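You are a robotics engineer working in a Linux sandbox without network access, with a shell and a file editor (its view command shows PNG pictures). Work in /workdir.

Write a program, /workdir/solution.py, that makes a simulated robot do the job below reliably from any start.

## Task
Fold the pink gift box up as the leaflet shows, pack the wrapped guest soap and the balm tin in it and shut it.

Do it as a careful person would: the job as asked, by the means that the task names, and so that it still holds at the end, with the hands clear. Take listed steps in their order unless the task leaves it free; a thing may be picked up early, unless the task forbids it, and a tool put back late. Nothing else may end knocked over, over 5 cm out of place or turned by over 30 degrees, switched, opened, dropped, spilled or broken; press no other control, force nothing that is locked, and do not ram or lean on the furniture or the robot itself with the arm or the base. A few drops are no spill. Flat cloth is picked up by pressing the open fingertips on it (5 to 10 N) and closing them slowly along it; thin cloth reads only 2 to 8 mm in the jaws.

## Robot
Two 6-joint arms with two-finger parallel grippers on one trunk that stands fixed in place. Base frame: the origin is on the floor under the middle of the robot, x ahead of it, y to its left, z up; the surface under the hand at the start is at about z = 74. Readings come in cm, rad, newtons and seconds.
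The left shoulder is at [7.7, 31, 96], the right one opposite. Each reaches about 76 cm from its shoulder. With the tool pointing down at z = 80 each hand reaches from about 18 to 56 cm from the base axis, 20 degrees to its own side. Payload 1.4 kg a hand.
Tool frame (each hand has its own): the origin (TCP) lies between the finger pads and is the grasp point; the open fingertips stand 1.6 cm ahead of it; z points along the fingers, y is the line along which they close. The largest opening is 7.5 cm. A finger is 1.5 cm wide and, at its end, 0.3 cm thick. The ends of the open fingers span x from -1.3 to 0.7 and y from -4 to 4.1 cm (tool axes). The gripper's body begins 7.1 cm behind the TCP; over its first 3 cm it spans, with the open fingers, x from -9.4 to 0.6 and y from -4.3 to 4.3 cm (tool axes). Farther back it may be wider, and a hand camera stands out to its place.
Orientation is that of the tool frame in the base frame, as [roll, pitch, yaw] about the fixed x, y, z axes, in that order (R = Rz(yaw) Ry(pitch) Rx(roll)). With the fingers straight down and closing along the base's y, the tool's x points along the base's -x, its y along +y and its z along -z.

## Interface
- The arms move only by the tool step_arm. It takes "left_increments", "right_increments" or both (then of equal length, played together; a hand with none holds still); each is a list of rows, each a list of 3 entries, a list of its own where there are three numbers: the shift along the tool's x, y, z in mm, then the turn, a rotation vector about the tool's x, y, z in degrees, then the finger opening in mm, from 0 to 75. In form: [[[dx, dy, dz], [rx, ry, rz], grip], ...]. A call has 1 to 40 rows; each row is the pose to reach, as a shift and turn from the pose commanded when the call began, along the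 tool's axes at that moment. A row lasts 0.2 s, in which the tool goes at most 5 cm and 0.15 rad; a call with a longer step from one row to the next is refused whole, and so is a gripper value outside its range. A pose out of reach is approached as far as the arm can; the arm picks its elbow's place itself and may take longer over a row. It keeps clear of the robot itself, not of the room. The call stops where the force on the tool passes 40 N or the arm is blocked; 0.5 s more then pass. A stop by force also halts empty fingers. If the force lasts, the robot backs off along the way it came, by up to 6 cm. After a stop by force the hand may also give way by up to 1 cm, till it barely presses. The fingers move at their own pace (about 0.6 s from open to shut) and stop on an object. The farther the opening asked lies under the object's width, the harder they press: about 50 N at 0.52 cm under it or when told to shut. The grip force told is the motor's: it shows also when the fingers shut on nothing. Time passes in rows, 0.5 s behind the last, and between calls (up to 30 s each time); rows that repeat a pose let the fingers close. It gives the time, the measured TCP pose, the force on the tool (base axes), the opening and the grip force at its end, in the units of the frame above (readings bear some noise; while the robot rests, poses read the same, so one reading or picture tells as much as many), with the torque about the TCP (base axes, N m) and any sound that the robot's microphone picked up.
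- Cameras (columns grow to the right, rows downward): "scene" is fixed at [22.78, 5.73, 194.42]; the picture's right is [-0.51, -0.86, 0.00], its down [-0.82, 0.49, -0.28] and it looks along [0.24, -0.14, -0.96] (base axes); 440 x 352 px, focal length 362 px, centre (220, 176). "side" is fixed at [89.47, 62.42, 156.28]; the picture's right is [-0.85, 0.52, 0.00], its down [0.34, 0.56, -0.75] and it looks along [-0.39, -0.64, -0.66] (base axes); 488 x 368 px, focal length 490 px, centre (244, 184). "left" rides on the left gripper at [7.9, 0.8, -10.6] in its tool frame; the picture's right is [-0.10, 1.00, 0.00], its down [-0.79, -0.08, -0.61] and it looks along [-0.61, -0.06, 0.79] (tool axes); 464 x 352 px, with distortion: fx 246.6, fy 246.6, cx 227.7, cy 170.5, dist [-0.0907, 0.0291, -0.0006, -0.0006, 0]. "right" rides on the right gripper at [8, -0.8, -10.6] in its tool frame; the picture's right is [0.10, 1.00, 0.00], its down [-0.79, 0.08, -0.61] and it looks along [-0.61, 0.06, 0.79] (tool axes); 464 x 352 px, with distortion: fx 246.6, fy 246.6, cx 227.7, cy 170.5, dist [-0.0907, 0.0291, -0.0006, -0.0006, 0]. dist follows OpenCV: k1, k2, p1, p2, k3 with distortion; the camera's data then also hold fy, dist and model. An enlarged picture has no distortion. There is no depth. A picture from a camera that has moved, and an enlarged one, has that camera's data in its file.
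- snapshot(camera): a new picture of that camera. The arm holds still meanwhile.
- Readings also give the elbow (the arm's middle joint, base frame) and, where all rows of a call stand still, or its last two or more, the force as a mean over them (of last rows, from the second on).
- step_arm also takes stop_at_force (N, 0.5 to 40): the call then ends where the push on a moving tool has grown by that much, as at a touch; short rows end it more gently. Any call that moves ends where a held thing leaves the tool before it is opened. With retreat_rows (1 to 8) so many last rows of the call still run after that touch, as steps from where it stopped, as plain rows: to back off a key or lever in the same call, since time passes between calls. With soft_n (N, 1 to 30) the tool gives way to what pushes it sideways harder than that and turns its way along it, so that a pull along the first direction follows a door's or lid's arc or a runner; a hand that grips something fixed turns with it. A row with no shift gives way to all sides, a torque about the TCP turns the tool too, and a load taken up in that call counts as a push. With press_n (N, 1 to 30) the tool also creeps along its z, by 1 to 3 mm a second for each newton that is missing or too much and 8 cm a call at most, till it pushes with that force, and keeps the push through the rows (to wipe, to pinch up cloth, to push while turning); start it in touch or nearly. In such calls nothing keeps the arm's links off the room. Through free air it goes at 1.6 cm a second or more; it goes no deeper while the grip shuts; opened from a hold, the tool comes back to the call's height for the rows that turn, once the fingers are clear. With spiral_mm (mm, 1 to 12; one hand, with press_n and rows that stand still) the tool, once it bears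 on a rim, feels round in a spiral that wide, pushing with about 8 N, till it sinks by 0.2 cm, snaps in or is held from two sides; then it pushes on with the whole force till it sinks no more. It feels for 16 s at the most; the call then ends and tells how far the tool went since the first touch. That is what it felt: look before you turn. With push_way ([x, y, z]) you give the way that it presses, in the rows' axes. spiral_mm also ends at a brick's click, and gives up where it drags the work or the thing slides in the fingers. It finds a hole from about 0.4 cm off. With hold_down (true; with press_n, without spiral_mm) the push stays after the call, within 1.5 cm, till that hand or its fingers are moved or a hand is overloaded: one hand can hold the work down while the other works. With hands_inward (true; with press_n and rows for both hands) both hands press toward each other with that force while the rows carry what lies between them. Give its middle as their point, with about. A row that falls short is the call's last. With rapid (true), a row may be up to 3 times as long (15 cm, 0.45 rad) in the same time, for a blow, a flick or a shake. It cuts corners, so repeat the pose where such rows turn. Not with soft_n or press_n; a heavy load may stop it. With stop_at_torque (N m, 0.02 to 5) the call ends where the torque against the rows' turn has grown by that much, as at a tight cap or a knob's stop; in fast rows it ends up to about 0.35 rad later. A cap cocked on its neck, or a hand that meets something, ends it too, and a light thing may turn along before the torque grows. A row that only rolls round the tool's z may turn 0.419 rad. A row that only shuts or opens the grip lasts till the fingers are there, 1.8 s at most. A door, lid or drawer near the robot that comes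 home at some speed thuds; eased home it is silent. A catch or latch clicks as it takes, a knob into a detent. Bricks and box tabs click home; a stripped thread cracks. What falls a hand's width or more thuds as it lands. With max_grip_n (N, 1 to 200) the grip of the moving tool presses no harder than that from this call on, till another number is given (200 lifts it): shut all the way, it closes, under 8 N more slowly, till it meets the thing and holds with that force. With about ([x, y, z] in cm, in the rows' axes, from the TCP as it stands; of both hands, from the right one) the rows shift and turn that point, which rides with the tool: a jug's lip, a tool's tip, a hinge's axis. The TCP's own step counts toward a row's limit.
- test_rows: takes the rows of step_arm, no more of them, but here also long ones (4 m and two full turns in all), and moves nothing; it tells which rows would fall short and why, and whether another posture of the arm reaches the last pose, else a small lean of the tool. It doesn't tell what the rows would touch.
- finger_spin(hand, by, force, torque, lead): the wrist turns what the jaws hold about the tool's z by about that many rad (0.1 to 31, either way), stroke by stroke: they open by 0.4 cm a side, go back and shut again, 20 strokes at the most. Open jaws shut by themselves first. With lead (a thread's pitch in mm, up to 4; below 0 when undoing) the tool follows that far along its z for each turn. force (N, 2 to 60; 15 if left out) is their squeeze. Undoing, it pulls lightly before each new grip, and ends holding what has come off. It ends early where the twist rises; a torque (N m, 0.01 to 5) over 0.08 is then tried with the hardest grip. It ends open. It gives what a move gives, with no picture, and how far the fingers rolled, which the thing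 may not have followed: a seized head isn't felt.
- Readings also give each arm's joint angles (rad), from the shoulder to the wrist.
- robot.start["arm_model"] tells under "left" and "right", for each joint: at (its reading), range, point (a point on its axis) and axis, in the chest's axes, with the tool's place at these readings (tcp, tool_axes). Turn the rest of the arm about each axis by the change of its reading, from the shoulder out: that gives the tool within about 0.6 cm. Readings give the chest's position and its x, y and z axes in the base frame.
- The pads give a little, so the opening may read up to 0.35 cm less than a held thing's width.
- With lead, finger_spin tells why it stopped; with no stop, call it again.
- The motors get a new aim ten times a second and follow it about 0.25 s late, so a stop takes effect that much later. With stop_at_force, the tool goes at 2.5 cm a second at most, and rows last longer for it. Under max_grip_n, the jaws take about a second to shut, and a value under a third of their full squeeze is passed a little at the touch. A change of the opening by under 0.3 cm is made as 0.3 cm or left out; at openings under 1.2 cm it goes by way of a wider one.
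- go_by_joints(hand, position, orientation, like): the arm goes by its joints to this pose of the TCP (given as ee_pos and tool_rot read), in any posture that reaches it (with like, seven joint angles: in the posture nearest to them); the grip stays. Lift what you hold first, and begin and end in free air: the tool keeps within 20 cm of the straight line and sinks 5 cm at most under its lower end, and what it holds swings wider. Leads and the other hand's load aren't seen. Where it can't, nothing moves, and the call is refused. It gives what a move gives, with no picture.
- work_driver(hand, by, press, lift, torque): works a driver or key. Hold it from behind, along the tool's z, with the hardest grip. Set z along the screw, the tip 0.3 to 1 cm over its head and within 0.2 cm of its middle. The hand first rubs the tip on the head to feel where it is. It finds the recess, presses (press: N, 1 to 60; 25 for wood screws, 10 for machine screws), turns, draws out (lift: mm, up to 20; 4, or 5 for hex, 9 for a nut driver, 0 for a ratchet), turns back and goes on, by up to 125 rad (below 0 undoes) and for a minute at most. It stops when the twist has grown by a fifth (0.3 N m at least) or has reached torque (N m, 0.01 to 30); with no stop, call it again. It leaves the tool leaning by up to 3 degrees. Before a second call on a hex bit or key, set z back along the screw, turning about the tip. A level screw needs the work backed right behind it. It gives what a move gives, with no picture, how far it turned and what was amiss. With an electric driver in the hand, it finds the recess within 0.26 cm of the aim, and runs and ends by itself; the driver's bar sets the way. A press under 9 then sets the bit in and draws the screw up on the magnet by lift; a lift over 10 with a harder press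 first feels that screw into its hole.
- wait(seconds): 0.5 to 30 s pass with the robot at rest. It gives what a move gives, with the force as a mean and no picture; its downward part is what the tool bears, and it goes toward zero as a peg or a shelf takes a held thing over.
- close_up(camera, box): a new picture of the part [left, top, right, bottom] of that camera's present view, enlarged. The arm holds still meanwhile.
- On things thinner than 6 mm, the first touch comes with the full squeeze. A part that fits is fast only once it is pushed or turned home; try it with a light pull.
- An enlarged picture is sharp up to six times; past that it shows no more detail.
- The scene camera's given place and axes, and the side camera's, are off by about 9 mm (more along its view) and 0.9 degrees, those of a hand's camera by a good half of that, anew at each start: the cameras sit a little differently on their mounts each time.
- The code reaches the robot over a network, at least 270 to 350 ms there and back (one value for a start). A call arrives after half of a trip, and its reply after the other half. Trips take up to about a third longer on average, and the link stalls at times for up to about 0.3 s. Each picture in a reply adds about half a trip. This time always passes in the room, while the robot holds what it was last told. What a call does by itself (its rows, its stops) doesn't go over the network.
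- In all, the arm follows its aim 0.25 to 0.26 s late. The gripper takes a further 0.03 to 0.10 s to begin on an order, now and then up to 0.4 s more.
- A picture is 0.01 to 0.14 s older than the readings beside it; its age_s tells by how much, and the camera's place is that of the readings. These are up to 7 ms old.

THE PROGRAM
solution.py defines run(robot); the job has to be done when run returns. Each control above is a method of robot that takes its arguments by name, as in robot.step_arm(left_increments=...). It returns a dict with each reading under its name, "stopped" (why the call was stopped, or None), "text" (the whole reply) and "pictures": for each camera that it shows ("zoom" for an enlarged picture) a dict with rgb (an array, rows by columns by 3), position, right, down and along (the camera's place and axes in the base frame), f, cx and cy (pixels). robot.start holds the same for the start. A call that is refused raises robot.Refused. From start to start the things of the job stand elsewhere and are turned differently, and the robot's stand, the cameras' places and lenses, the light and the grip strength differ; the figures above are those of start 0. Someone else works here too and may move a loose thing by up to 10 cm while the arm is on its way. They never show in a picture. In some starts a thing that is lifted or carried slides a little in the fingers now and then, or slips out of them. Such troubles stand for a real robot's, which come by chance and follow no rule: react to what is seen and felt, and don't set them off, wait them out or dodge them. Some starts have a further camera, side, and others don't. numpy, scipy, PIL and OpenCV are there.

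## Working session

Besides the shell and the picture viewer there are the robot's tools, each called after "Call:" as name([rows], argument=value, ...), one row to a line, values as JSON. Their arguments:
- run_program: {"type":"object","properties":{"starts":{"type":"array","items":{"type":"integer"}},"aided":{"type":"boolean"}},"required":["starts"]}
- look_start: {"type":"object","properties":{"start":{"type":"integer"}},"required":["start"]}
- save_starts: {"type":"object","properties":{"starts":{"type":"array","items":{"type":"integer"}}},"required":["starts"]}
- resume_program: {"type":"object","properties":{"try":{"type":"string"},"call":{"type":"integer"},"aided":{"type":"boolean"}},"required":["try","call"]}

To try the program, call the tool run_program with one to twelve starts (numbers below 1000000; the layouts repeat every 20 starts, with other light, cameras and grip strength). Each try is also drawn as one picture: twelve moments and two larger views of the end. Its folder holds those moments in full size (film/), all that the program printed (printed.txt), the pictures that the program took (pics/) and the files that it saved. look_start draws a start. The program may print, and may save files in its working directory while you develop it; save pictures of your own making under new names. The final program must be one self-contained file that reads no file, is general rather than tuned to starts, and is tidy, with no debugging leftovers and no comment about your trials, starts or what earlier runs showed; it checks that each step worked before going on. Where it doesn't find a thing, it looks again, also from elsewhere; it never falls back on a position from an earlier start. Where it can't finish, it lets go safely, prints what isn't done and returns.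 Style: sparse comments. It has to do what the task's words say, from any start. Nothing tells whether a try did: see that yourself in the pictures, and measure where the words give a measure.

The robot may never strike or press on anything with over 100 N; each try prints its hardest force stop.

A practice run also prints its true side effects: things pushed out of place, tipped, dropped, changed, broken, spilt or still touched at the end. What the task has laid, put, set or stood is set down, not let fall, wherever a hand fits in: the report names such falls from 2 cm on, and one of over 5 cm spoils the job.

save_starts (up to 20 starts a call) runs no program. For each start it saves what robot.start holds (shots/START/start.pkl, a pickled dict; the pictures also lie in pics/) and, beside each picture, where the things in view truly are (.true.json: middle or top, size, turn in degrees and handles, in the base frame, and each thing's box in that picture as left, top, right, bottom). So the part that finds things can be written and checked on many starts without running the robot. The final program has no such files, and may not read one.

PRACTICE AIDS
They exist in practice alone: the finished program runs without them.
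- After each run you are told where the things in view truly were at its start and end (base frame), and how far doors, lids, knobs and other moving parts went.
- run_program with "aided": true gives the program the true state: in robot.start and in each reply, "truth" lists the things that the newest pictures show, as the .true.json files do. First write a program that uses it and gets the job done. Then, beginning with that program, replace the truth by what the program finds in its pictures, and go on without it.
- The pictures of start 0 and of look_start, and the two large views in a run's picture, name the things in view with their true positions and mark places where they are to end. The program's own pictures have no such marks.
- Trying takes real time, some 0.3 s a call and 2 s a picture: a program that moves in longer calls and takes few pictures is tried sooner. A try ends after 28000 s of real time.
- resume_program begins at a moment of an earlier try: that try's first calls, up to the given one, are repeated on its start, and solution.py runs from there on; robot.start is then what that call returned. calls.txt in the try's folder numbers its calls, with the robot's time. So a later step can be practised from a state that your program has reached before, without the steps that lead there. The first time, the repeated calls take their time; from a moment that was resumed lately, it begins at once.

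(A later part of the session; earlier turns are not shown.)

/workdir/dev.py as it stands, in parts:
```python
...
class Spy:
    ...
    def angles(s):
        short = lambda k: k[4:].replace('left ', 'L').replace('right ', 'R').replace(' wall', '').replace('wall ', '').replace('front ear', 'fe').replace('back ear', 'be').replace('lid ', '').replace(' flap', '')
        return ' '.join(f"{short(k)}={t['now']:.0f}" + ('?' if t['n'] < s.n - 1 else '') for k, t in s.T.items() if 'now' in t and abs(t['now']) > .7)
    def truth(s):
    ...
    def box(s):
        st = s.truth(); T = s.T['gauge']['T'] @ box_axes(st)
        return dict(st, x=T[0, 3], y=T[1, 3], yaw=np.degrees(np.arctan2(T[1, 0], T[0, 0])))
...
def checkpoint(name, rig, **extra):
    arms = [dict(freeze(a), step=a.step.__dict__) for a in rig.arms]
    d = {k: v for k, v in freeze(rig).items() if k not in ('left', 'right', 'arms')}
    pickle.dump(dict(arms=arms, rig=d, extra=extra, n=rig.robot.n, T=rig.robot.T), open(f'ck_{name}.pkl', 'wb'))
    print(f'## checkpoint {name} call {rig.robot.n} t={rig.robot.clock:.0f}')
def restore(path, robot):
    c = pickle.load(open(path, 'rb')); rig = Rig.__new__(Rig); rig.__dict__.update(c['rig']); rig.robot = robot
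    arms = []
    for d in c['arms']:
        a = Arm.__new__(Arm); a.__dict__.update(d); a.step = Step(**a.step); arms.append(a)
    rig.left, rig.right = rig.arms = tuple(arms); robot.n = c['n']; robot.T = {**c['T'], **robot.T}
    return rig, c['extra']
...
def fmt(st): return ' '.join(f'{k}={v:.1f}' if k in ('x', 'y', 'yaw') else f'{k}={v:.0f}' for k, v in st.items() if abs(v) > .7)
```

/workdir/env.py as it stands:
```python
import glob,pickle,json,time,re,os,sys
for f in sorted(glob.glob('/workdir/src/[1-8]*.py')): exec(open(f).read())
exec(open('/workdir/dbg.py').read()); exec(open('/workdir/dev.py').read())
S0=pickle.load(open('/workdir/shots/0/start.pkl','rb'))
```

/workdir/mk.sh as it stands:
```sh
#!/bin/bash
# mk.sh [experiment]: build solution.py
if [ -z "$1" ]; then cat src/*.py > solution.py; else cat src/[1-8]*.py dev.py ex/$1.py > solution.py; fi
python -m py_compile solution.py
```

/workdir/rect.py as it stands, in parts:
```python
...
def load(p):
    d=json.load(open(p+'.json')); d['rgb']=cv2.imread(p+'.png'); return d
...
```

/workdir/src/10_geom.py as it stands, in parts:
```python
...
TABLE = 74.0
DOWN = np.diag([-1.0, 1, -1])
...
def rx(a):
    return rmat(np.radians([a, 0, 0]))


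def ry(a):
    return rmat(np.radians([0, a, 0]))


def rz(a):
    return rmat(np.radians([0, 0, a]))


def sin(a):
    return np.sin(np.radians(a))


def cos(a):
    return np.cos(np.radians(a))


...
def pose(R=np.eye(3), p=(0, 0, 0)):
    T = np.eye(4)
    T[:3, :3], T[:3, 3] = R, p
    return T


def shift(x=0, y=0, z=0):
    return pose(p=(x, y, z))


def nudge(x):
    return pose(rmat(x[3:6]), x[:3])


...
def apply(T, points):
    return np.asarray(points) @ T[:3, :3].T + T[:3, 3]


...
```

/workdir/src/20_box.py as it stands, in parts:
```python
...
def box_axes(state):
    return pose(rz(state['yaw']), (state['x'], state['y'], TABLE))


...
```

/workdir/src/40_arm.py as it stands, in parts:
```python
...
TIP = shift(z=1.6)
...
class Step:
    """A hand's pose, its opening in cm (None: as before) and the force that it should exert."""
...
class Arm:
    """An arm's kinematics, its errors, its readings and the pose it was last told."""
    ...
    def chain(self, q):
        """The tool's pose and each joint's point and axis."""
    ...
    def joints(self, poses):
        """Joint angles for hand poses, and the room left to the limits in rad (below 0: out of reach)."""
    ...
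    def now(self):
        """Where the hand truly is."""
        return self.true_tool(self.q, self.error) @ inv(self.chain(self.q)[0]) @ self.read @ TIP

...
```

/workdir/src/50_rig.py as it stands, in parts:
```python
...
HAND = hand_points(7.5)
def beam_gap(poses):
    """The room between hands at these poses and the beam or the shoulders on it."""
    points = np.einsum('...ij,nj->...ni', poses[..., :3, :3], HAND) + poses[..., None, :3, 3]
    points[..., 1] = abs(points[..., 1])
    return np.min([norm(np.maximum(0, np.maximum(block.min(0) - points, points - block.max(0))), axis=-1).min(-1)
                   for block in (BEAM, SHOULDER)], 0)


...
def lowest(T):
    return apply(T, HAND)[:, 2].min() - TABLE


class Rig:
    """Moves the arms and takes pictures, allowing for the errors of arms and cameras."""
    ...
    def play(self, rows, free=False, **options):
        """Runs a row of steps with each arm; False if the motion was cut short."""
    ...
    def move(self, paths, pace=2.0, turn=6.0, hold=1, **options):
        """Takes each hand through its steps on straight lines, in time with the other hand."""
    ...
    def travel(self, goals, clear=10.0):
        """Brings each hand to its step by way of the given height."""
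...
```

```bash
cd /workdir && cat > ex/e14.py <<'EOF'
def run(robot):
    robot=Spy(robot); rig=Rig(robot); rng=np.random.default_rng(1); log=[]
    aim0={a.name:a.aim for a in rig.arms}
    for k in range(14):
        goals={}
        for a in rig.arms:
            while True:
                T=pose(rx(rng.uniform(-55,55))@ry(rng.uniform(-35,5))@rz(rng.uniform(-70,70))@DOWN,(rng.uniform(28,55),a.side*rng.uniform(16,34),TABLE+rng.uniform(9,16)))
                if a.joints(T)[1]>.25 and beam_gap(T)>7 and lowest(T)>8 and (a.side*apply(T,HAND)[:,1]).min()>6 and apply(T,HAND)[:,0].max()<60: break
            goals[a]=T
        rows={}
        for a,T in goals.items():
            qa,qb=a.joints(a.step.pose)[0],a.joints(T)[0]
            rows[a]=[Step(shift(z=8*np.sin(np.pi*t))@a.chain(qa+t*(qb-qa))[0]@TIP,3) for t in np.linspace(0,1,12)[1:]]
        ok=rig.play(rows)
        if not ok: break
        for j in range(12):
            s=rng.choice([.3,.7,1.5]) if j else 0
            goals={a:T@nudge(np.r_[rng.normal(0,s*.7,3),rng.normal(0,s*.02,3)]) for a,T in goals.items()}
            ok=rig.move({a:[Step(T,3)] for a,T in goals.items()},pace=rng.choice([.4,1,2]),hold=1)
            log.append({a.name:(a.aim,a.read,a.q,a.force) for a in rig.arms}|{'k':k,'j':j,'ok':ok})
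        robot.wait(seconds=1) if 0 else 0
    pickle.dump((aim0,log),open('log.pkl','wb'))
EOF
./mk.sh e14
```

```text
(no output)
```

Call:
run_program(starts=[4], aided=true)

```text
start 4: the program ran to its end; ended at 42 s after 27 calls; force stops 0; side effects: none; picture: runs/022_start4/film.png
truly, at the start (base frame, cm): pink gift box middle [32.2, -17.3, 74.1], turned -93.0 degrees; wrapped guest soap middle [43.8, 26.1, 75.4], turned -95.0 degrees; pink gift box inside top [32.6, -17.4, 74.3], turned -93.0 degrees; balm tin middle [43.0, 16.8, 75.3], turned -95.0 degrees; pink gift box back wall middle [41.2, -17.8, 74.1], turned to -0.0 degrees (shut 90.0, open 0.0); pink gift box left inner wall middle [33.1, 2.3, 74.1], turned to 0.0 degrees (shut 90.0, open 0.0); pink gift box left wall top middle [32.9, -1.4, 74.1], turned to 0.0 degrees (shut 90.0, open 0.0); pink gift box left back ear middle [41.6, -6.8, 74.1], turned to 0.0 degrees (shut 90.0, open 0.0); pink gift box left outer wall middle [32.7, -5.1, 74.1], turned to -0.0 degrees (shut 90.0, open 0.0); pink gift box front wall middle [23.1, -16.9, 74.1], turned to -0.0 degrees (shut 90.0, open 0.0); pink gift box right back ear middle [40.5, -28.8, 74.1], turned to 0.0 degrees (shut 90.0, open 0.0); pink gift box right outer wall middle [31.6, -29.6, 74.1], turned to -0.0 degrees (shut 90.0, open 0.0); pink gift box lid middle [50.1, -18.2, 74.1], turned to -0.0 degrees (shut 90.0, open 0.0); pink gift box left front ear middle [23.8, -5.9, 74.1], turned to -0.0 degrees (shut 90.0, open 0.0); pink gift box left lid wing middle [50.6, -8.0, 74.1], turned to 0.0 degrees (shut 90.0, open 0.0); bamboo tray middle [43.4, 22.0, 74.6], turned -95.0 degrees
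truly, at the end (base frame, cm): pink gift box middle [32.2, -17.3, 74.1], turned -93.0 degrees; wrapped guest soap middle [43.8, 26.1, 75.4], turned -95.0 degrees; pink gift box inside top [32.6, -17.4, 74.3], turned -93.0 degrees; balm tin middle [43.0, 16.8, 75.3], turned -95.0 degrees; bamboo tray middle [43.4, 22.0, 74.6], turned -95.0 degrees; pink gift box right lid wing middle [49.6, -28.4, 74.1], turned to 0.0 degrees (shut 90.0, open 0.0); pink gift box lid middle [50.1, -18.2, 74.1], turned to -0.0 degrees (shut 90.0, open 0.0); pink gift box tuck flap middle [58.6, -18.6, 74.1], turned to -0.0 degrees (shut 90.0, open 0.0); pink gift box right back ear middle [40.5, -28.8, 74.1], turned to 0.0 degrees (shut 90.0, open 0.0); pink gift box back wall middle [41.2, -17.8, 74.1], turned to -0.0 degrees (shut 90.0, open 0.0); pink gift box left lid wing middle [50.6, -8.0, 74.1], turned to 0.0 degrees (shut 90.0, open 0.0); pink gift box left back ear middle [41.6, -6.8, 74.1], turned to 0.0 degrees (shut 90.0, open 0.0); pink gift box right outer wall middle [31.6, -29.6, 74.1], turned to -0.0 degrees (shut 90.0, open 0.0); pink gift box right wall top middle [31.4, -33.3, 74.1], turned to 0.0 degrees (shut 90.0, open 0.0); pink gift box right inner wall middle [31.2, -37.0, 74.1], turned to 0.0 degrees (shut 90.0, open 0.0); pink gift box left outer wall middle [32.7, -5.1, 74.1], turned to -0.0 degrees (shut 90.0, open 0.0)
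truly, parts that move: pink gift box back wall turns from 90 (shut) to 0 (open) degrees: -0 at the start, -0 to -0 on the way, -0 at the end; pink gift box left inner wall turns from 90 (shut) to 0 (open) degrees: 0 at the start, 0 to 0 on the way, 0 at the end; pink gift box left wall top turns from 90 (shut) to 0 (open) degrees: 0 at the start, 0 to 0 on the way, 0 at the end; pink gift box left back ear turns from 90 (shut) to 0 (open) degrees: 0 at the start, 0 to 0 on the way, 0 at the end; pink gift box left outer wall turns from 90 (shut) to 0 (open) degrees: -0 at the start, -0 to -0 on the way, -0 at the end; pink gift box front wall turns from 90 (shut) to 0 (open) degrees: -0 at the start, -0 to -0 on the way, -0 at the end; pink gift box right back ear turns from 90 (shut) to 0 (open) degrees: 0 at the start, 0 to 0 on the way, 0 at the end; pink gift box right outer wall turns from 90 (shut) to 0 (open) degrees: -0 at the start, -0 to -0 on the way, -0 at the end
   [20] >> right hand out of reach, approached as far as the arm can: row 4 (row 4: joint 4 at its end (1 is at the shoulder); short by 0.9 cm and 0.017 rad)
   [21] >> right hand out of reach, approached as far as the arm can: row 1 (row 1: joint 4 at its end (1 is at the shoulder); short by 0.5 cm and 0.0 rad)
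   [22] >> right hand out of reach, approached as far as the arm can: row 1 (row 1: joint 4 at its end (1 is at the shoulder); short by 0.5 cm and 0.017 rad)
   [23] >> right hand out of reach, approached as far as the arm can: row 2 (row 2: joint 4 at its end (1 is at the shoulder); short by 1.0 cm and 0.017 rad)
   [27] >> right hand out of reach, approached as far as the arm can: row 2 (row 2: joint 4 at its end (1 is at the shoulder); short by 2.2 cm and 0.035 rad)
```

```bash
cd /workdir && sed -i 's/a.joints(T)\[1\]>.25/a.joints(T)[1]>.33/; s/goals={a:T@nudge/g2={a:T@nudge/; s/for a,T in goals.items()},pace=rng/for a,T in g2.items()},pace=rng/' ex/e14.py && cat > /tmp/an.py <<'EOF'
exec(open('env.py').read())
run=sorted(glob.glob('runs/*'))[-1]
aim0,log=pickle.load(open(run+'/log.pkl','rb'))
S=pickle.load(open('shots/4/start.pkl','rb'))
for n in ('left','right'):
    a=Arm(S,n); prev=None
    print(n, aim0[n][:3,3])
    for l in log[:14]:
        aim,read,q,f=l[n]; qa=a.joints(aim@TIP)[0]; qr=a.joints(read@TIP)[0]
        print(l['j'],np.round(1000*(qa-prev)) if prev is not None else '',np.round(1000*(qr-qa),1),(read@TIP-aim@TIP)[:3,3],f); prev=qa
EOF
python /tmp/an.py; ./mk.sh e14
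```

```text
left [32.03  9.27 95.31]
0  [ 3.1 -0.1  0.5 -0.3  9.5  4.7] [-0.01  0.04 -0.05] [-0.1  0.6 -0.5]
1 [  9.  13. -26.  -4.  16.  15.] [ 0.  -0.2  1.8 -1.5 -0.3  3.6] [-0.03 -0.02 -0.03] [-0.2 -0.7 -0.6]
2 [31. 12.  6. -3. 25. 58.] [-1.9 -3.6 -1.1 -1.4 -7.7 -5. ] [ 0.1  -0.07  0.18] [-0.3  0.4  0.4]
3 [  -9.   58. -111.   80.   -5.   33.] [ 3.4 -4.5  6.  -8.1  1.2 -4.6] [ 0.02 -0.09  0.  ] [-3.4  0.5 -0.9]
4 [ 46.  15. -47.  42.  21.  36.] [-2.8 -6.5  4.2 -4.8 -4.8 -3.7] [0.07 0.02 0.15] [-6.4  1.6 -2.3]
5 [ -4.  -3.   9.  -6.   0. -10.] [-1.4 -5.2 -0.7 -1.5 -5.   5.8] [ 0.09 -0.09  0.23] [ 0.6 -0.2  0.7]
6 [-20.   8.  47. -76. -16.  31.] [ 3.1 -0.6 -2.4  2.8  3.7 -0.7] [-0.01 -0.05  0.06] [1.5 0.  1. ]
7 [ 8.  2. -3.  2.  8. -2.] [-2.  -3.3  4.1 -1.4 -2.8  1.1] [-0.05  0.04  0.04] [ 0.5 -0.2  0.8]
8 [ 1.  2. -8.  3. -3. -0.] [-1.4 -3.2  8.2 -4.   0.4  0.7] [-0.11  0.09 -0.08] [-1.6  1.2 -0.4]
9 [ -5. -29.  49. -25.  -8.  -0.] [ 0.1 10.1 -4.8  7.4  4.1 -0.5] [-0.11  0.1  -0.26] [ 2.7  0.1 -0.3]
10 [ -2. -23.  34. -17. -11.  -1.] [-0.7  7.4 -4.3  7.4  4.9 -0.2] [-0.08  0.14 -0.18] [-1.  -0.1 -0.2]
11 [-44.  -4.  40. -29.  12. -41.] [ 2.1  5.9 -7.1 10.3 -3.8  0.3] [-0.12 -0.12 -0.02] [ 2.5 -1.9  0.4]
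0 [-349.  452. -743.  456. -187.  247.] [  2.9   6.6 -21.2  11.    4.6  -6.4] [0.19 0.   0.16] [ 2.  -0.5  0.8]
1 [ 20.  -4. -35.  18.   7.  25.] [-1.9  7.6  2.3 -2.8 -2.7 -7.7] [-0.06  0.06 -0.37] [4.8 1.3 0.6]
right [ 35.89 -16.2   95.25]
0  [-8.3 -3.2 -2.2 -6.8 -6.8 -6. ] [ 0.21 -0.05  0.05] [-0.4 -1.1  0.3]
1 [ -1.   9. -12.  -7.  -1.   2.] [-4.8 -2.8  4.9 -3.  -5.8 -5.2] [-0.06 -0.13 -0.09] [-1.5 -2.3 -0.2]
2 [ 18. -49.   8.  59.  -7.  34.] [ 0.3 14.6 -4.3  2.2  1.5  0.2] [ 0.02 -0.   -0.25] [ 0.7 -0.7 -1.3]
3 [ 25.  21. -11.  42. -20.  60.] [ 4.4 -1.5 -2.7  5.4  5.9  6.6] [-0.01  0.06  0.16] [-0.5 -1.7  0.4]
4 [-36.  39. -41. -55.  16. -63.] [ 7.4  2.1 -0.2  7.8 -2.1  8.4] [-0.22  0.17 -0.08] [-1.2  0.2  0.3]
5 [ -3.  17. -26.  10.  -8.  -5.] [ 7.9  2.2  3.9 -0.8  6.1 10.4] [-0.13  0.13 -0.1 ] [1.5 3.6 0.9]
6 [  4. -81.  70.   7.   4.  26.] [ 1.3  7.1 -4.4 -8.2 -2.3 -6.5] [ 0.22  0.21 -0.11] [1.5 1.6 0.1]
7 [ -7.   3.  -6. -14.  14. -23.] [ 4.2  4.8 -3.9  8.5 -4.2  8.7] [-0.14  0.15 -0.1 ] [-1.3 -0.7 -0.6]
8 [ -5.  -2.  -7.   6.  -6. -12.] [ 3.   6.   1.6 -0.1  1.2  2.7] [-0.08  0.04 -0.18] [ 0.1  1.2 -1.2]
9 [ 22. -17.  12.  11.  13.   5.] [-4.7  3.4 -2.7 -8.7 -4.5 -3.3] [ 0.21  0.05 -0.09] [1.1 0.6 0.1]
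10 [ -3.  14. -11. -10.  -2.  -5.] [-0.4 -4.6  3.9  1.4 -2.   1.3] [-0.12 -0.06  0.01] [-1.8 -2.4 -1.6]
11 [-27.  17. -35.  38. -48. -25.] [ 2.7 -0.2  1.7 -0.2  5.2  7.7] [-0.03  0.01  0.01] [-1.9 -0.3 -0.4]
0 [-325.  542. -792.  233.  -82.  627.] [-0.6 -5.9 -0.7  3.2  2.4 -2.3] [-0.01 -0.08  0.29] [-2.2  0.2  0.5]
1 [ 19.  10. -16.  -6.   7.  -6.] [-3.2  1.4 -4.9  4.4 -1.1  1.6] [ 0.02 -0.12  0.05] [-2.5 -1.   0.1]
```

```bash
cd /workdir && cat > ex/e12.py <<'EOF'
def run(robot):
    robot=Spy(robot); rig,ex=restore('/workdir/runs/015_start4/ck_drag.pkl',robot)
    L,R=rig.arms; box=robot.box(); B=box_axes(box)
    H=B@shift(-5.65)@pose(rz(180))
    def S(x,z,tilt,y=-3,force=(0,0,0),grip=0,lean=0,flip=-1,H=H):
        return Step(H@pose(rx(flip*lean)@ry(tilt)@rz(90*flip)@DOWN,(x,y,z))@shift(y=flip*grip/2),grip,H[:3,:3]@force)
    def A(a,r,t,fr=0,ft=0,grip=5,lean=0,off=0): return S(r*cos(a)+off*sin(a),r*sin(a)-off*cos(a),t,force=fr*np.array([cos(a),0,sin(a)])+ft*np.array([-sin(a),0,cos(a)]),grip=grip,lean=lean)
    def show(t): print(t,(inv(H)@L.now()@shift(y=L.width/2))[:3,3],robot.angles(),fmt(robot.box())[:24],H[:3,:3].T@L.force)
    hold=lambda z,f=0: S(-9.5,z,-50,y=0,force=(0,0,-f))
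    rig.travel({R:hold(2.5),L:S(8.3,2,12,grip=6)})
    rig.move({R:[hold(.3),hold(.3,12)],L:[S(8.3,.05,12,grip=6),S(8.3,.05,12,force=(0,0,-3),grip=6)]},pace=.7)
    rig.move({L:[S(7.8,.05,12,force=(-2,0,-3),grip=6),S(6.8,.05,12,force=(-7,0,-3),grip=6),S(6.8,.05,12,force=(-6,0,1),grip=6)]},pace=.5); show('in')
    for a in (10,20,30,40):
        rig.move({L:[S(6.8*cos(a),6.8*sin(a),12,force=(-6,0,1),grip=6)]},pace=.5); show(a)
    if robot.truth()['front']<20: return
    rig.move({L:[A(45,7,16,grip=6),A(40,9,16,grip=6)]},pace=1); show('off')
    rig.move({L:[S(9,.5,45)]},pace=2); show('low')
    checkpoint('low',rig,box=box)
    def push(a,rest,r=5): return A(a,r,np.interp(a,[20,90,130,175],[55,50,40,30]),0,.17*np.radians(max(0,a-rest))/r*100,0,np.interp(a,[60,130],[0,14]),.3)
    rig.move({L:[S(6,.4,55),push(30,15),push(60,28),push(90,42)]},pace=1); show(90)
    for top in (130,150,165,175,182):
        rig.move({L:[push(a,top/2) for a in np.linspace(90,top,5)]},pace=1,hold=3); show(top)
        if top==182: robot.snapshot(camera='side')
        rig.move({L:[push(a,top/2) for a in np.linspace(top,top/2-20,6)]},pace=1,hold=3); show('  rest')
    checkpoint('up',rig,box=box)
    robot.wait(seconds=20); show('later')
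    rig.move({L:[S(3,9,30,lean=10),S(-2,9,10,lean=20),S(-2,5,10,lean=20)]})
    for a in (70,50,30):
        rig.move({L:[A(b,5,5,0,-.17*np.radians(90-b)/5*100,0,22,-.4) for b in np.linspace(90,a,4)]},pace=1,hold=3); show(a)
        rig.move({L:[A(b,5,5,0,0,0,22,-.4) for b in np.linspace(a,110,4)]},pace=1,hold=3); show('  rest')
EOF
./mk.sh e12
```

```text
(no output)
```

Call:
resume_program(try="015_start4", call=45, aided=true)

```text
start 4: the program ran to its end; ended at 107 s after 7 calls; force stops 0; side effects: gift box is still touched; picture: runs/023_start4/film.png
truly, at the start (base frame, cm): pink gift box middle [32.2, -17.3, 74.1], turned -93.0 degrees; wrapped guest soap middle [43.8, 26.1, 75.4], turned -95.0 degrees; pink gift box inside top [32.6, -17.4, 74.3], turned -93.0 degrees; balm tin middle [43.0, 16.8, 75.3], turned -95.0 degrees; pink gift box back wall middle [41.2, -17.8, 74.1], turned to -0.0 degrees (shut 90.0, open 0.0); pink gift box left inner wall middle [33.1, 2.3, 74.1], turned to 0.0 degrees (shut 90.0, open 0.0); pink gift box left wall top middle [32.9, -1.4, 74.1], turned to 0.0 degrees (shut 90.0, open 0.0); pink gift box left back ear middle [41.6, -6.8, 74.1], turned to 0.0 degrees (shut 90.0, open 0.0); pink gift box left outer wall middle [32.7, -5.1, 74.1], turned to -0.0 degrees (shut 90.0, open 0.0); pink gift box front wall middle [23.1, -16.9, 74.1], turned to -0.0 degrees (shut 90.0, open 0.0); pink gift box right back ear middle [40.5, -28.8, 74.1], turned to 0.0 degrees (shut 90.0, open 0.0); pink gift box right outer wall middle [31.6, -29.6, 74.1], turned to -0.0 degrees (shut 90.0, open 0.0); pink gift box lid middle [50.1, -18.2, 74.1], turned to -0.0 degrees (shut 90.0, open 0.0); pink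 gift box left front ear middle [23.8, -5.9, 74.1], turned to -0.0 degrees (shut 90.0, open 0.0); pink gift box left lid wing middle [50.6, -8.0, 74.1], turned to 0.0 degrees (shut 90.0, open 0.0); bamboo tray middle [43.4, 22.0, 74.6], turned -95.0 degrees
truly, at the end (base frame, cm): pink gift box middle [37.1, -17.7, 74.1], turned -180.0 degrees; wrapped guest soap middle [43.8, 26.1, 75.4], turned -95.0 degrees; pink gift box inside top [37.1, -18.1, 74.3], turned -180.0 degrees; balm tin middle [43.0, 16.8, 75.3], turned -95.0 degrees; pink gift box back wall middle [37.1, -26.7, 74.1], turned to 0.0 degrees (shut 90.0, open 0.0); pink gift box front wall middle [37.0, -8.6, 74.1], turned to -0.0 degrees (shut 90.0, open 0.0); pink gift box left front ear middle [48.0, -8.7, 74.1], turned to -0.0 degrees (shut 90.0, open 0.0); pink gift box left back ear middle [48.1, -26.5, 74.2], turned to 0.1 degrees (shut 90.0, open 0.0); pink gift box right back ear middle [26.1, -26.6, 74.2], turned to 0.1 degrees (shut 90.0, open 0.0); pink gift box left outer wall middle [49.3, -17.6, 74.2], turned to 0.1 degrees (shut 90.0, open 0.0); pink gift box lid middle [37.2, -35.6, 74.2], turned to 0.1 degrees (shut 90.0, open 0.0); pink gift box right outer wall middle [24.8, -17.7, 74.2], turned to 0.3 degrees (shut 90.0, open 0.0); pink gift box left wall top middle [53.1, -17.5, 74.2], turned to -0.0 degrees (shut 90.0, open 0.0); pink gift box right front ear middle [26.0, -8.8, 74.1], turned to -0.0 degrees (shut 90.0, open 0.0); pink gift box left lid wing middle [47.4, -35.5, 74.2], turned to 0.1 degrees (shut 90.0, open 0.0); pink gift box right lid wing middle [27.0, -35.7, 74.2], turned to 0.1 degrees (shut 90.0, open 0.0)
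truly, parts that move: pink gift box back wall turns from 90 (shut) to 0 (open) degrees: -0 at the start, -0 to 3.8 on the way, 0 at the end; pink gift box left inner wall turns from 90 (shut) to 0 (open) degrees: 0 at the start, 0 to 0 on the way, 0 at the end; pink gift box left wall top turns from 90 (shut) to 0 (open) degrees: 0 at the start, 0 to 0 on the way, -0 at the end; pink gift box left back ear turns from 90 (shut) to 0 (open) degrees: 0 at the start, 0 to 0.1 on the way, 0.1 at the end; pink gift box left outer wall turns from 90 (shut) to 0 (open) degrees: -0 at the start, -0 to 0.4 on the way, 0.1 at the end; pink gift box front wall turns from 90 (shut) to 0 (open) degrees: -0 at the start, -0 to 11.8 on the way, -0 at the end; pink gift box right back ear turns from 90 (shut) to 0 (open) degrees: 0 at the start, 0 to 0.1 on the way, 0.1 at the end; pink gift box right outer wall turns from 90 (shut) to 0 (open) degrees: -0 at the start, -0 to 0.4 on the way, 0.3 at the end
in [ 6.31 -3.3   0.12]  x=37.6 y=-17.1 yaw=-88.6 [ 6.89 -0.39 -1.8 ]
10 [ 6.32 -3.32  0.45] front=2 x=37.6 y=-17.1 yaw=-88.7 [ 5.7  -0.26 -2.3 ]
20 [ 6.2  -3.31  1.65] back=1 front=9 x=37.6 y=-17.1 yaw=-88.6 [ 8.88  2.96 -1.1 ]
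30 [ 6.03 -3.31  2.71] back=4 front=12 x=37.6 y=-17.1 yaw=-88.6 [ 7.01  0.41 -2.  ]
40 [ 1.98 -3.11  4.67]  x=37.7 y=-17.2 yaw=-89.1 [ 0.81  0.18 -0.4 ]
```

```bash
cd /workdir && python - <<'EOF'
s=open('ex/e12.py').read()
s=s.replace("hold=lambda z,f=0: S(-9.5,z,-50,y=0,force=(0,0,-f))","hold=lambda z,f=0,x=-2.7: S(x,z,-50,y=-1,force=(0,0,-f))")
s=s.replace("for a in (10,20,30,40):","for a in (8,14,20,26,32,40,48):")
s=s.replace("rig.move({L:[A(45,7,16,grip=6),A(40,9,16,grip=6)]},pace=1); show('off')","rig.move({L:[A(50,7,16,grip=6),A(40,9,16,grip=6)]},pace=1); show('off')")
s=s.replace("rig.move({L:[S(9,.5,45)]},pace=2); show('low')","rig.move({L:[S(9,.5,45)],R:[hold(1.5),hold(1.5,0,-7.9),hold(.3,0,-7.9),hold(.3,14,-7.9)]},pace=2); show('low')")
open('ex/e12.py','w').write(s)
EOF
./mk.sh e12
```

```text
(no output)
```

Call:
resume_program(try="015_start4", call=45, aided=true)

```text
start 4: the program ran to its end; ended at 110 s after 10 calls; force stops 0; side effects: gift box is still touched; picture: runs/024_start4/film.png
truly, at the start (base frame, cm): pink gift box middle [32.2, -17.3, 74.1], turned -93.0 degrees; wrapped guest soap middle [43.8, 26.1, 75.4], turned -95.0 degrees; pink gift box inside top [32.6, -17.4, 74.3], turned -93.0 degrees; balm tin middle [43.0, 16.8, 75.3], turned -95.0 degrees; pink gift box back wall middle [41.2, -17.8, 74.1], turned to -0.0 degrees (shut 90.0, open 0.0); pink gift box left inner wall middle [33.1, 2.3, 74.1], turned to 0.0 degrees (shut 90.0, open 0.0); pink gift box left wall top middle [32.9, -1.4, 74.1], turned to 0.0 degrees (shut 90.0, open 0.0); pink gift box left back ear middle [41.6, -6.8, 74.1], turned to 0.0 degrees (shut 90.0, open 0.0); pink gift box left outer wall middle [32.7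, -5.1, 74.1], turned to -0.0 degrees (shut 90.0, open 0.0); pink gift box front wall middle [23.1, -16.9, 74.1], turned to -0.0 degrees (shut 90.0, open 0.0); pink gift box right back ear middle [40.5, -28.8, 74.1], turned to 0.0 degrees (shut 90.0, open 0.0); pink gift box right outer wall middle [31.6, -29.6, 74.1], turned to -0.0 degrees (shut 90.0, open 0.0); pink gift box lid middle [50.1, -18.2, 74.1], turned to -0.0 degrees (shut 90.0, open 0.0); pink gift box left front ear middle [23.8, -5.9, 74.1], turned to -0.0 degrees (shut 90.0, open 0.0); pink gift box left lid wing middle [50.6, -8.0, 74.1], turned to 0.0 degrees (shut 90.0, open 0.0); bamboo tray middle [43.4, 22.0, 74.6], turned -95.0 degrees
truly, at the end (base frame, cm): pink gift box middle [37.0, -17.6, 74.1], turned -179.0 degrees; wrapped guest soap middle [43.8, 26.1, 75.4], turned -95.0 degrees; pink gift box inside top [37.0, -18.0, 74.3], turned -179.0 degrees; balm tin middle [43.0, 16.8, 75.3], turned -95.0 degrees; pink gift box front wall middle [36.9, -8.6, 74.2], turned to 0.1 degrees (shut 90.0, open 0.0); pink gift box back wall middle [37.1, -26.7, 74.2], turned to 0.0 degrees (shut 90.0, open 0.0); pink gift box left outer wall middle [49.3, -17.5, 74.1], turned to 0.0 degrees (shut 90.0, open 0.0); pink gift box left front ear middle [47.9, -8.6, 74.2], turned to 0.1 degrees (shut 90.0, open 0.0); pink gift box right outer wall middle [24.8, -17.7, 74.2], turned to 0.1 degrees (shut 90.0, open 0.0); pink gift box right front ear middle [25.9, -8.8, 74.2], turned to 0.1 degrees (shut 90.0, open 0.0); pink gift box left back ear middle [48.2, -26.4, 74.2], turned to 0.1 degrees (shut 90.0, open 0.0); pink gift box left wall top middle [53.0, -17.4, 74.2], turned to 0.0 degrees (shut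 90.0, open 0.0); pink gift box right back ear middle [26.1, -26.6, 74.2], turned to 0.1 degrees (shut 90.0, open 0.0); pink gift box right wall top middle [21.1, -17.8, 74.2], turned to -0.0 degrees (shut 90.0, open 0.0); pink gift box left inner wall middle [56.7, -17.4, 74.2], turned to 0.0 degrees (shut 90.0, open 0.0); pink gift box lid middle [37.3, -35.5, 74.2], turned to -0.0 degrees (shut 90.0, open 0.0)
truly, parts that move: pink gift box back wall turns from 90 (shut) to 0 (open) degrees: -0 at the start, -0 to -0 on the way, 0 at the end; pink gift box left inner wall turns from 90 (shut) to 0 (open) degrees: 0 at the start, 0 to 0 on the way, 0 at the end; pink gift box left wall top turns from 90 (shut) to 0 (open) degrees: 0 at the start, 0 to 0 on the way, 0 at the end; pink gift box left back ear turns from 90 (shut) to 0 (open) degrees: 0 at the start, 0 to 0.1 on the way, 0.1 at the end; pink gift box left outer wall turns from 90 (shut) to 0 (open) degrees: -0 at the start, -0 to -0 on the way, 0 at the end; pink gift box front wall turns from 90 (shut) to 0 (open) degrees: -0 at the start, -0 to 9.3 on the way, 0.1 at the end; pink gift box right back ear turns from 90 (shut) to 0 (open) degrees: 0 at the start, 0 to 0.1 on the way, 0.1 at the end; pink gift box right outer wall turns from 90 (shut) to 0 (open) degrees: -0 at the start, -0 to 0.1 on the way, 0.1 at the end
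in [ 6.31 -3.3   0.11]  x=37.6 y=-17.1 yaw=-88.6 [ 4.62 -3.03 -1.4 ]
8 [ 6.31 -3.32  0.33] front=2 x=37.6 y=-17.1 yaw=-88.7 [ 2.49 -3.87 -0.5 ]
14 [ 6.31 -3.3   0.82] front=6 x=37.6 y=-17.1 yaw=-88.7 [ 5.09 -0.44 -1.8 ]
20 [ 6.25 -3.3   1.24] front=9 x=37.6 y=-17.1 yaw=-88.8 [ 6.06 -1.67 -2.9 ]
26 [ 2.83 -3.07  3.11]  x=37.6 y=-17.1 yaw=-88.8 [ 7.5  7.3 -0.1]
32 [ 1.59 -3.77  4.62]  x=37.6 y=-17.1 yaw=-88.8 [ 2.23  0.94 -0.9 ]
40 [ 0.95 -3.79  5.69]  x=37.6 y=-17.1 yaw=-88.8 [ 2.06  2.04 -0.3 ]
48 [ 0.22 -3.61  6.41]  x=37.6 y=-17.1 yaw=-88.8 [2.84 1.32 0.3 ]
```

```bash
cd /workdir && for r in 004 005 006 007; do echo == $r; head -30 runs/${r}_*/printed.txt | cut -c1-140; done; head -24 runs/018_*/printed.txt | cut -c1-140
```

```text
== 004
L 0.5 [0.11 4.   0.75] [-0.1, 0.0, 0.4]
L 0 [0.12 4.02 0.59] [-0.7, 1.0, 3.5]
L -0.5 [0.08 3.96 0.54] [-1.3, 2.0, 6.9]
L -1.0 [0.03 3.9  0.51] [-4.9, 6.1, 11.6]
shut0 down [  0.12 -24.61  -0.24] [-0.2, -0.8, 1.3]
shut0 in [  0.09 -22.49  -0.28] [-0.3, -1.3, 0.5] {} [27.4, -5.4, 74.1]
shut0 up [ -0.04 -22.45   1.1 ] [-0.2, -0.3, -1.8] {} [27.4, -5.4, 74.1]
shut0 off {}
pad0 down [  0.11 -24.6   -0.25] [0.2, -0.8, 0.5]
pad0 in [ -0.05 -22.49  -0.31] [-0.6, -1.1, 0.5] {} [27.4, -5.4, 74.1]
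pad0 up [ -0.16 -22.42   1.16] [0.0, 0.5, -0.2] {} [27.4, -5.4, 74.1]
pad0 off {}
pad25 down [  0.03 -24.54  -0.2 ] [0.9, 0.7, 1.1]
pad25 in [ -0.14 -22.73  -0.37] [2.6, -2.2, -0.4] {} [27.4, -5.5, 74.1]
pad25 up [ -0.15 -22.53   1.11] [3.1, -1.9, -3.9] {} [27.4, -5.5, 74.1]
pad25 off {}
shutx down [  0.12 -24.36  -0.34] [0.1, 0.5, 1.0]
shutx in [  0.04 -22.3   -0.3 ] [-2.3, -1.5, 2.6] {} [27.4, -5.5, 74.1]
shutx up [ -0.23 -22.24   1.05] [0.5, -1.1, -0.7] {} [27.4, -5.5, 74.1]
shutx off {}
shut20 down [  0.08 -24.64  -0.29] [0.1, 1.1, 1.6]
shut20 in [ -0.13 -22.63  -0.32] [0.8, -1.8, 0.1] {} [27.4, -5.5, 74.1]
shut20 up [ -0.13 -22.61   1.05] [0.1, -1.0, -0.6] {} [27.4, -5.5, 74.1]
shut20 off {}
== 005
L [0.   4.1  0.24] [-0.3, 2.4, 9.2]
shut0 down [  0.14 -25.17  -0.12] [-3.2, 0.9, 16.2]
shut0 in [  0.09 -23.32  -0.09] [-0.7, -2.3, 2.5] {} [27.4, -5.4, 74.1]
shut0 up [ -0.09 -22.83   1.16] [0.4, -2.0, -2.1] {'right outer wall': 3, 'right wall top': 2, 'right inner wall': 2} [27.4, -5.4, 74.1]
shut0 off {'right wall top': 1, 'right inner wall': 1}
pad0 down [  0.19 -25.07   0.16] [-3.3, -1.8, 22.0]
pad0 in [ -0.18 -23.22   0.39] [-1.0, -4.6, 4.8] {} [27.4, -5.4, 74.1]
pad0 up [ -0.08 -22.61   1.48] [-0.1, -0.3, -2.2] {} [27.4, -5.4, 74.1]
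pad0 off {}
pad25 down [  0.13 -25.06   0.13] [-0.6, 0.0, 4.4]
pad25 in [ -0.07 -22.4    0.89] [0.6, -2.5, 0.2] {} [27.4, -5.4, 74.1]
pad25 up [ -0.11 -22.26   2.46] [0.1, 0.0, -0.9] {} [27.4, -5.4, 74.1]
pad25 off {}
shutx down [  0.01 -24.91  -0.18] [0.8, 0.1, 1.5]
shutx in [  0.   -22.13   0.62] [-0.2, -0.9, 0.2] {} [27.4, -5.4, 74.1]
shutx up [ -0.16 -22.03   2.15] [0.3, 0.5, -1.7] {} [27.4, -5.4, 74.1]
shutx off {}
shut20 down [  0.07 -25.1    0.07] [-0.3, 0.7, 0.5]
shut20 in [ -0.05 -22.53   1.02] [1.3, -1.9, -0.6] {} [27.4, -5.4, 74.1]
shut20 up [ -0.13 -22.33   2.55] [-0.6, -0.4, -0.6] {} [27.4, -5.4, 74.1]
shut20 off {}
== 006
L [0.21 5.53 0.59] [-2.7, 2.7, 9.7]
down [  0.26 -25.58  -0.05] [-0.7, 0.2, 8.3]
in [  0.5  -23.36   0.04] [0.9, -3.9, 1.5]
6 [  0.45 -23.24   1.25] [-0.3, -3.4, -1.0] {'row': 3, 'rwt': 2, 'riw': 2}
12 [  0.41 -22.96   2.6 ] [4.8, -1.9, -4.3] {'row': 6, 'rwt': 5, 'riw': 5}
18 [  0.43 -22.57   3.86] [0.1, -4.9, -0.7] {'row': 7, 'rwt': 9, 'riw': 8}
24 [  0.43 -22.02   5.09] [-0.9, -4.1, 0.1] {'row': 9, 'rwt': 13, 'riw': 13}
30 [  0.45 -21.06   6.26] [0.4, -4.2, -0.3] {'row': 8, 'rwt': 24, 'riw': 15}
36 [  0.41 -20.12   7.06] [0.2, -3.0, -1.1] {'row': 8, 'rwt': 34, 'riw': 15}
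42 [  0.21 -18.88   7.85] [-0.8, -1.9, -1.3] {'row': 9, 'rwt': 45, 'riw': 14}
off {'rwt': 18, 'riw': -1}
later {'rwt': 18, 'riw': -1}
30 [  0.27 -14.41   1.57] [-0.1, -6.9, 0.2] {'row': 18, 'rwt': 34, 'riw': 7} -> {'low': 1, 'row': 13, 'rwt': 30, 'riw': 5}
45 [  0.17 -13.85   2.69] [-1.6, -9.3, 2.0] {'row': 28, 'rwt': 26, 'riw': 4} -> {'row': 17, 'rwt': 26, 'riw': 3}
60 [ -0.14 -13.45   3.57] [-2.4, -11.7, 4.8] {'row': 36, 'rwt': 21, 'riw': 2} -> {'row': 18, 'rwt': 23, 'riw': 2}
75 [ -0.12 -10.52   5.59] [2.4, -7.2, 5.6] {'row': 71, 'rwt': -13, 'riw': -9} -> {'row': 32, 'rwt': 2, 'riw': 1}
90 [-0.26 -9.11  5.33] [-0.8, -2.8, 2.6] {'row': 89, 'rwt': -33, 'riw': -14} -> {'row': 42, 'rwt': -7, 'riw': -1}
105 [-0.57 -7.94  5.06] [0.1, -2.9, 2.1] {'row': 99, 'rwt': -42, 'riw': -14} -> {'row': 48, 'rwt': -13}
120 [ 0.05 -7.41  3.53] [-0.7, -2.9, -1.1] {'row': 110, 'rwt': -12, 'riw': 1} -> {'row': 53, 'rwt': -12, 'riw': 1}
135 [ 0.14 -6.51  3.14] [-0.3, -3.2, 1.0] {'row': 126, 'rwt': -12, 'riw': 1} -> {'row': 63, 'rwt': -12, 'riw': 1}
later {'row': 63, 'rwt': -12, 'riw': 1}
== 007
down 75.6 (16.5, "the arm would meet the robot's body")
down 79 (16.5, "the arm would meet the robot's body")
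down 82 (16.5, "the arm would meet the robot's body")
down 85 (16.5, "the arm would meet the robot's body")
down 88 every row is in reach
yaw90 75.6 (22.0, "the arm would meet the robot's body")
yaw90 79 (22.0, "the arm would meet the robot's body")
yaw90 82 (21.5, "the arm would meet the robot's body")
yaw90 85 (20.5, "the arm would meet the robot's body")
yaw90 88 every row is in reach
L [ 4.24  5.18 -0.03] [-1.3, 2.0, 5.8]
down [-14.65  -4.05  -0.98] [0.4, 0.4, 0.8]
in [-14.41  -4.    -0.28] [-6.9, -3.2, 4.5]
10 [-12.33  -4.11   0.82] [0.0, -0.2, -2.0] {}
20 [-11.59  -4.13   1.81] [-0.7, 0.0, -3.5] {}
30 [-11.13  -4.15   2.76] [-1.1, 0.1, -1.3] {}
40 [-10.46  -4.16   3.73] [-4.4, 0.6, -0.2] {}
55 [-9.37 -4.06  4.6 ] [0.3, -1.4, -4.6] {}
70 [-7.63 -4.22  5.36] [-2.5, -0.1, -0.3] {}
90 [-5.59 -4.23  5.51] [-4.2, 0.7, 0.5] {}
110 [-3.8  -4.2   4.97] [-5.4, 0.7, 1.9] {}
130 [-2.41 -4.22  4.18] [-1.9, -0.9, 0.6] {}
130 0 [-2.88 -4.2   3.83] [-0.6, -0.7, -0.3] {} -> {}
130 20 [-3.   -4.22  3.92] [-1.9, -0.5, 0.3] {} -> {}
150 0 [-1.77 -4.17  2.57] [-0.7, -0.2, 0.0] {} -> {}
165 0 [-1.18 -4.17  1.33] [-5.6, 0.5, 2.9] {} -> {}
180 0 [-1.04 -4.13  1.14] [-5.0, -2.0, 9.1] {} -> {}
195 0 [-1.07 -4.01  1.03] [-2.7, -5.5, 17.4] {} -> {}
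195 10 [-0.99 -3.95  1.04] [-7.4, -2.5, 17.1] {} -> {}
[28.8   0.41  2.85]
up [26.92 -0.03  2.2 ] back=2 lid=2 x=37.6 y=-17.1 yaw=-88.6 b
(12, 23.5, 18, -1, 5, 3) [26.61 -0.08  5.08] back=6 lid=5 tuck flap=2 x=37.6 y=-17.1 yaw=-88.6 b
(20, 23.2, 24, -1, 5, 8) [24.78 -0.56  8.54] tuck flap=1 x=37.6 y=-17.1 yaw=-88.6 t
(28, 22.8, 32, -0.5, 5, 14) [23.29 -0.66 11.48] tuck flap=1 x=37.6 y=-17.1 yaw=-88.6 t
(30, 20.3, 38, 0, 3, 20) [21.96 -0.51 10.82] tuck flap=1 x=37.6 y=-17.1 yaw=-88.6 t
(42, 20.3, 36, 0, 0, 22) [20.84 -0.26 13.29] tuck flap=1 x=37.6 y=-17.1 yaw=-88.6 t
(60, 20.5, 25, 4, 0, 22) [16.37  0.54 18.34] tuck flap=1 x=37.6 y=-17.1 yaw=-88.6 t
(85, 20.5, 8, 5, 0, 22) [ 7.3   1.   21.56] tuck flap=1? x=37.6 y=-17.1 yaw=-88.6 t
(112, 20.5, -15, 5, 0, 22) [-3.11  0.58 20.05] tuck flap=1? x=37.6 y=-17.1 yaw=-88.6 t
(85, 20.5, 5, 2, 0, 22) [ 7.18  0.37 20.85] tuck flap=1? x=37.6 y=-17.1 yaw=-88.6 t
(58, 20.5, 28, 0, 0, 22) [16.31 -0.3  17.26] tuck flap=1? x=37.6 y=-17.1 yaw=-88.6 t
(56, 20.5, 30, 0, 3, 22) [15.71 -0.56 17.56] tuck flap=1? x=37.6 y=-17.1 yaw=-88.6 t
(54, 26, 30, 0, 3, 22) [19.48 -0.71 21.62] tuck flap=1? x=37.6 y=-17.1 yaw=-88.6 t
## checkpoint 48 call 62 t=130
under [12.04 -0.45  2.87] tuck flap=1 x=37.6 y=-17.1 yaw=-88.6 t
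55 [ 8.54 -0.4   3.71] tuck flap=1 x=37.6 y=-17.1 yaw=-88.6 t
70 [ 7.11 -0.42  4.77] tuck flap=1? x=37.6 y=-17.1 yaw=-88.6 t
90 [ 5.06 -0.63  5.37] tuck flap=1? x=37.6 y=-17.1 yaw=-88.6 t
110 [ 3.14 -0.75  4.77] tuck flap=1? x=37.6 y=-17.1 yaw=-88.6 t
130 [ 1.69 -0.7   3.61] tuck flap=1? x=37.6 y=-17.1 yaw=-88.6 t
## checkpoint 130 call 70 t=143
out [ 1.68 -0.71  3.61] tuck flap=1? x=37.6 y=-17.0 yaw=-88.4 t
145 [ 1.   -0.74  2.68] tuck flap=1? x=37.6 y=-17.0 yaw=-88.4 t
```

```bash
cd /workdir
python - <<'EOF'
s=open('ex/e12.py').read()
a=s.index("    rig.move({L:[S(7.8"); b=s.index("    if robot.truth()['front']<20")
s=s[:a]+"""    rig.move({L:[S(7.8,.05,12,force=(-2,0,-3),grip=6),S(6.8,.05,12,force=(-8,0,-3),grip=6),S(6.8,.05,12,force=(-10,0,0),grip=6)]},pace=.5); show('in')
    for a in (8,14,20,30,40,50):
        rig.move({L:[A(a,6.8,12,-10,4*min(1,a/14),grip=6)]},pace=.5); show(a)
"""+s[b:]
s=s.replace(".17*np.radians(max(0,a-rest))/r*100",".26*np.clip((a-rest)/(rest+5),0,1)/r*100").replace("hold(.3,12)]","hold(.3,15)]")
s=s.replace("-.17*np.radians(90-b)/5*100","-(90-b)/90*5")
open('ex/e12.py','w').write(s)
EOF
./mk.sh e12
```

```text
(no output)
```

Call:
resume_program(try="015_start4", call=45, aided=true)

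```text
start 4: the program ran to its end; ended at 110 s after 9 calls; force stops 0; side effects: gift box is still touched; picture: runs/025_start4/film.png
truly, at the start (base frame, cm): pink gift box middle [32.2, -17.3, 74.1], turned -93.0 degrees; wrapped guest soap middle [43.8, 26.1, 75.4], turned -95.0 degrees; pink gift box inside top [32.6, -17.4, 74.3], turned -93.0 degrees; balm tin middle [43.0, 16.8, 75.3], turned -95.0 degrees; pink gift box back wall middle [41.2, -17.8, 74.1], turned to -0.0 degrees (shut 90.0, open 0.0); pink gift box left inner wall middle [33.1, 2.3, 74.1], turned to 0.0 degrees (shut 90.0, open 0.0); pink gift box left wall top middle [32.9, -1.4, 74.1], turned to 0.0 degrees (shut 90.0, open 0.0); pink gift box left back ear middle [41.6, -6.8, 74.1], turned to 0.0 degrees (shut 90.0, open 0.0); pink gift box left outer wall middle [32.7, -5.1, 74.1], turned to -0.0 degrees (shut 90.0, open 0.0); pink gift box front wall middle [23.1, -16.9, 74.1], turned to -0.0 degrees (shut 90.0, open 0.0); pink gift box right back ear middle [40.5, -28.8, 74.1], turned to 0.0 degrees (shut 90.0, open 0.0); pink gift box right outer wall middle [31.6, -29.6, 74.1], turned to -0.0 degrees (shut 90.0, open 0.0); pink gift box lid middle [50.1, -18.2, 74.1], turned to -0.0 degrees (shut 90.0, open 0.0); pink gift box left front ear middle [23.8, -5.9, 74.1], turned to -0.0 degrees (shut 90.0, open 0.0); pink gift box left lid wing middle [50.6, -8.0, 74.1], turned to 0.0 degrees (shut 90.0, open 0.0); bamboo tray middle [43.4, 22.0, 74.6], turned -95.0 degrees
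truly, at the end (base frame, cm): pink gift box middle [37.0, -17.6, 74.1], turned -179.0 degrees; wrapped guest soap middle [43.8, 26.1, 75.4], turned -95.0 degrees; pink gift box inside top [37.0, -18.0, 74.3], turned -179.0 degrees; balm tin middle [43.0, 16.8, 75.3], turned -95.0 degrees; pink gift box front wall middle [36.9, -8.6, 74.3], turned to 1.8 degrees (shut 90.0, open 0.0); pink gift box back wall middle [37.1, -26.7, 74.1], turned to -0.0 degrees (shut 90.0, open 0.0); pink gift box left outer wall middle [49.3, -17.5, 74.1], turned to 0.0 degrees (shut 90.0, open 0.0); pink gift box left front ear middle [47.9, -8.6, 74.3], turned to 0.1 degrees (shut 90.0, open 0.0); pink gift box right outer wall middle [24.8, -17.7, 74.2], turned to 0.0 degrees (shut 90.0, open 0.0); pink gift box right front ear middle [25.9, -8.8, 74.3], turned to 0.1 degrees (shut 90.0, open 0.0); pink gift box left back ear middle [48.1, -26.4, 74.2], turned to 0.1 degrees (shut 90.0, open 0.0); pink gift box left wall top middle [53.0, -17.4, 74.2], turned to 0.0 degrees (shut 90.0, open 0.0); pink gift box right back ear middle [26.1, -26.6, 74.2], turned to 0.1 degrees (shut 90.0, open 0.0); pink gift box right wall top middle [21.1, -17.8, 74.2], turned to -0.0 degrees (shut 90.0, open 0.0); pink gift box left inner wall middle [56.7, -17.4, 74.2], turned to 0.0 degrees (shut 90.0, open 0.0); pink gift box lid middle [37.2, -35.5, 74.2], turned to 0.0 degrees (shut 90.0, open 0.0)
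truly, parts that move: pink gift box back wall turns from 90 (shut) to 0 (open) degrees: -0 at the start, -0 to -0 on the way, -0 at the end; pink gift box left inner wall turns from 90 (shut) to 0 (open) degrees: 0 at the start, 0 to 0 on the way, 0 at the end; pink gift box left wall top turns from 90 (shut) to 0 (open) degrees: 0 at the start, 0 to 0 on the way, 0 at the end; pink gift box left back ear turns from 90 (shut) to 0 (open) degrees: 0 at the start, 0 to 0.1 on the way, 0.1 at the end; pink gift box left outer wall turns from 90 (shut) to 0 (open) degrees: -0 at the start, -0 to -0 on the way, 0 at the end; pink gift box front wall turns from 90 (shut) to 0 (open) degrees: -0 at the start, -0 to 16.9 on the way, 1.8 at the end; pink gift box right back ear turns from 90 (shut) to 0 (open) degrees: 0 at the start, 0 to 0.1 on the way, 0.1 at the end; pink gift box right outer wall turns from 90 (shut) to 0 (open) degrees: -0 at the start, -0 to -0 on the way, 0 at the end
in [ 6.19 -3.33  0.12]  x=37.6 y=-17.1 yaw=-88.6 [12.77  2.35 -1.2 ]
8 [ 6.18 -3.35  0.41] front=2 x=37.6 y=-17.1 yaw=-88.6 [ 7.01 -3.49 -1.8 ]
14 [ 6.03 -3.36  1.47] front=10 x=37.6 y=-17.1 yaw=-88.7 [  0.5  -11.12  -1.  ]
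20 [ 5.98 -3.31  1.71] front=13 x=37.6 y=-17.1 yaw=-88.8 [11.  -0.1 -1.3]
30 [ 5.87 -3.31  2.13] front=17 x=37.6 y=-17.1 yaw=-88.8 [11.86  1.88 -0.8 ]
40 [-0.72 -2.8   4.58] front=2 x=37.6 y=-17.1 yaw=-88.8 [-0.48  0.81  0.7 ]
50 [-1.   -2.84  4.59] front=2 x=37.6 y=-17.1 yaw=-88.8 [9.55 8.94 0.7 ]
```

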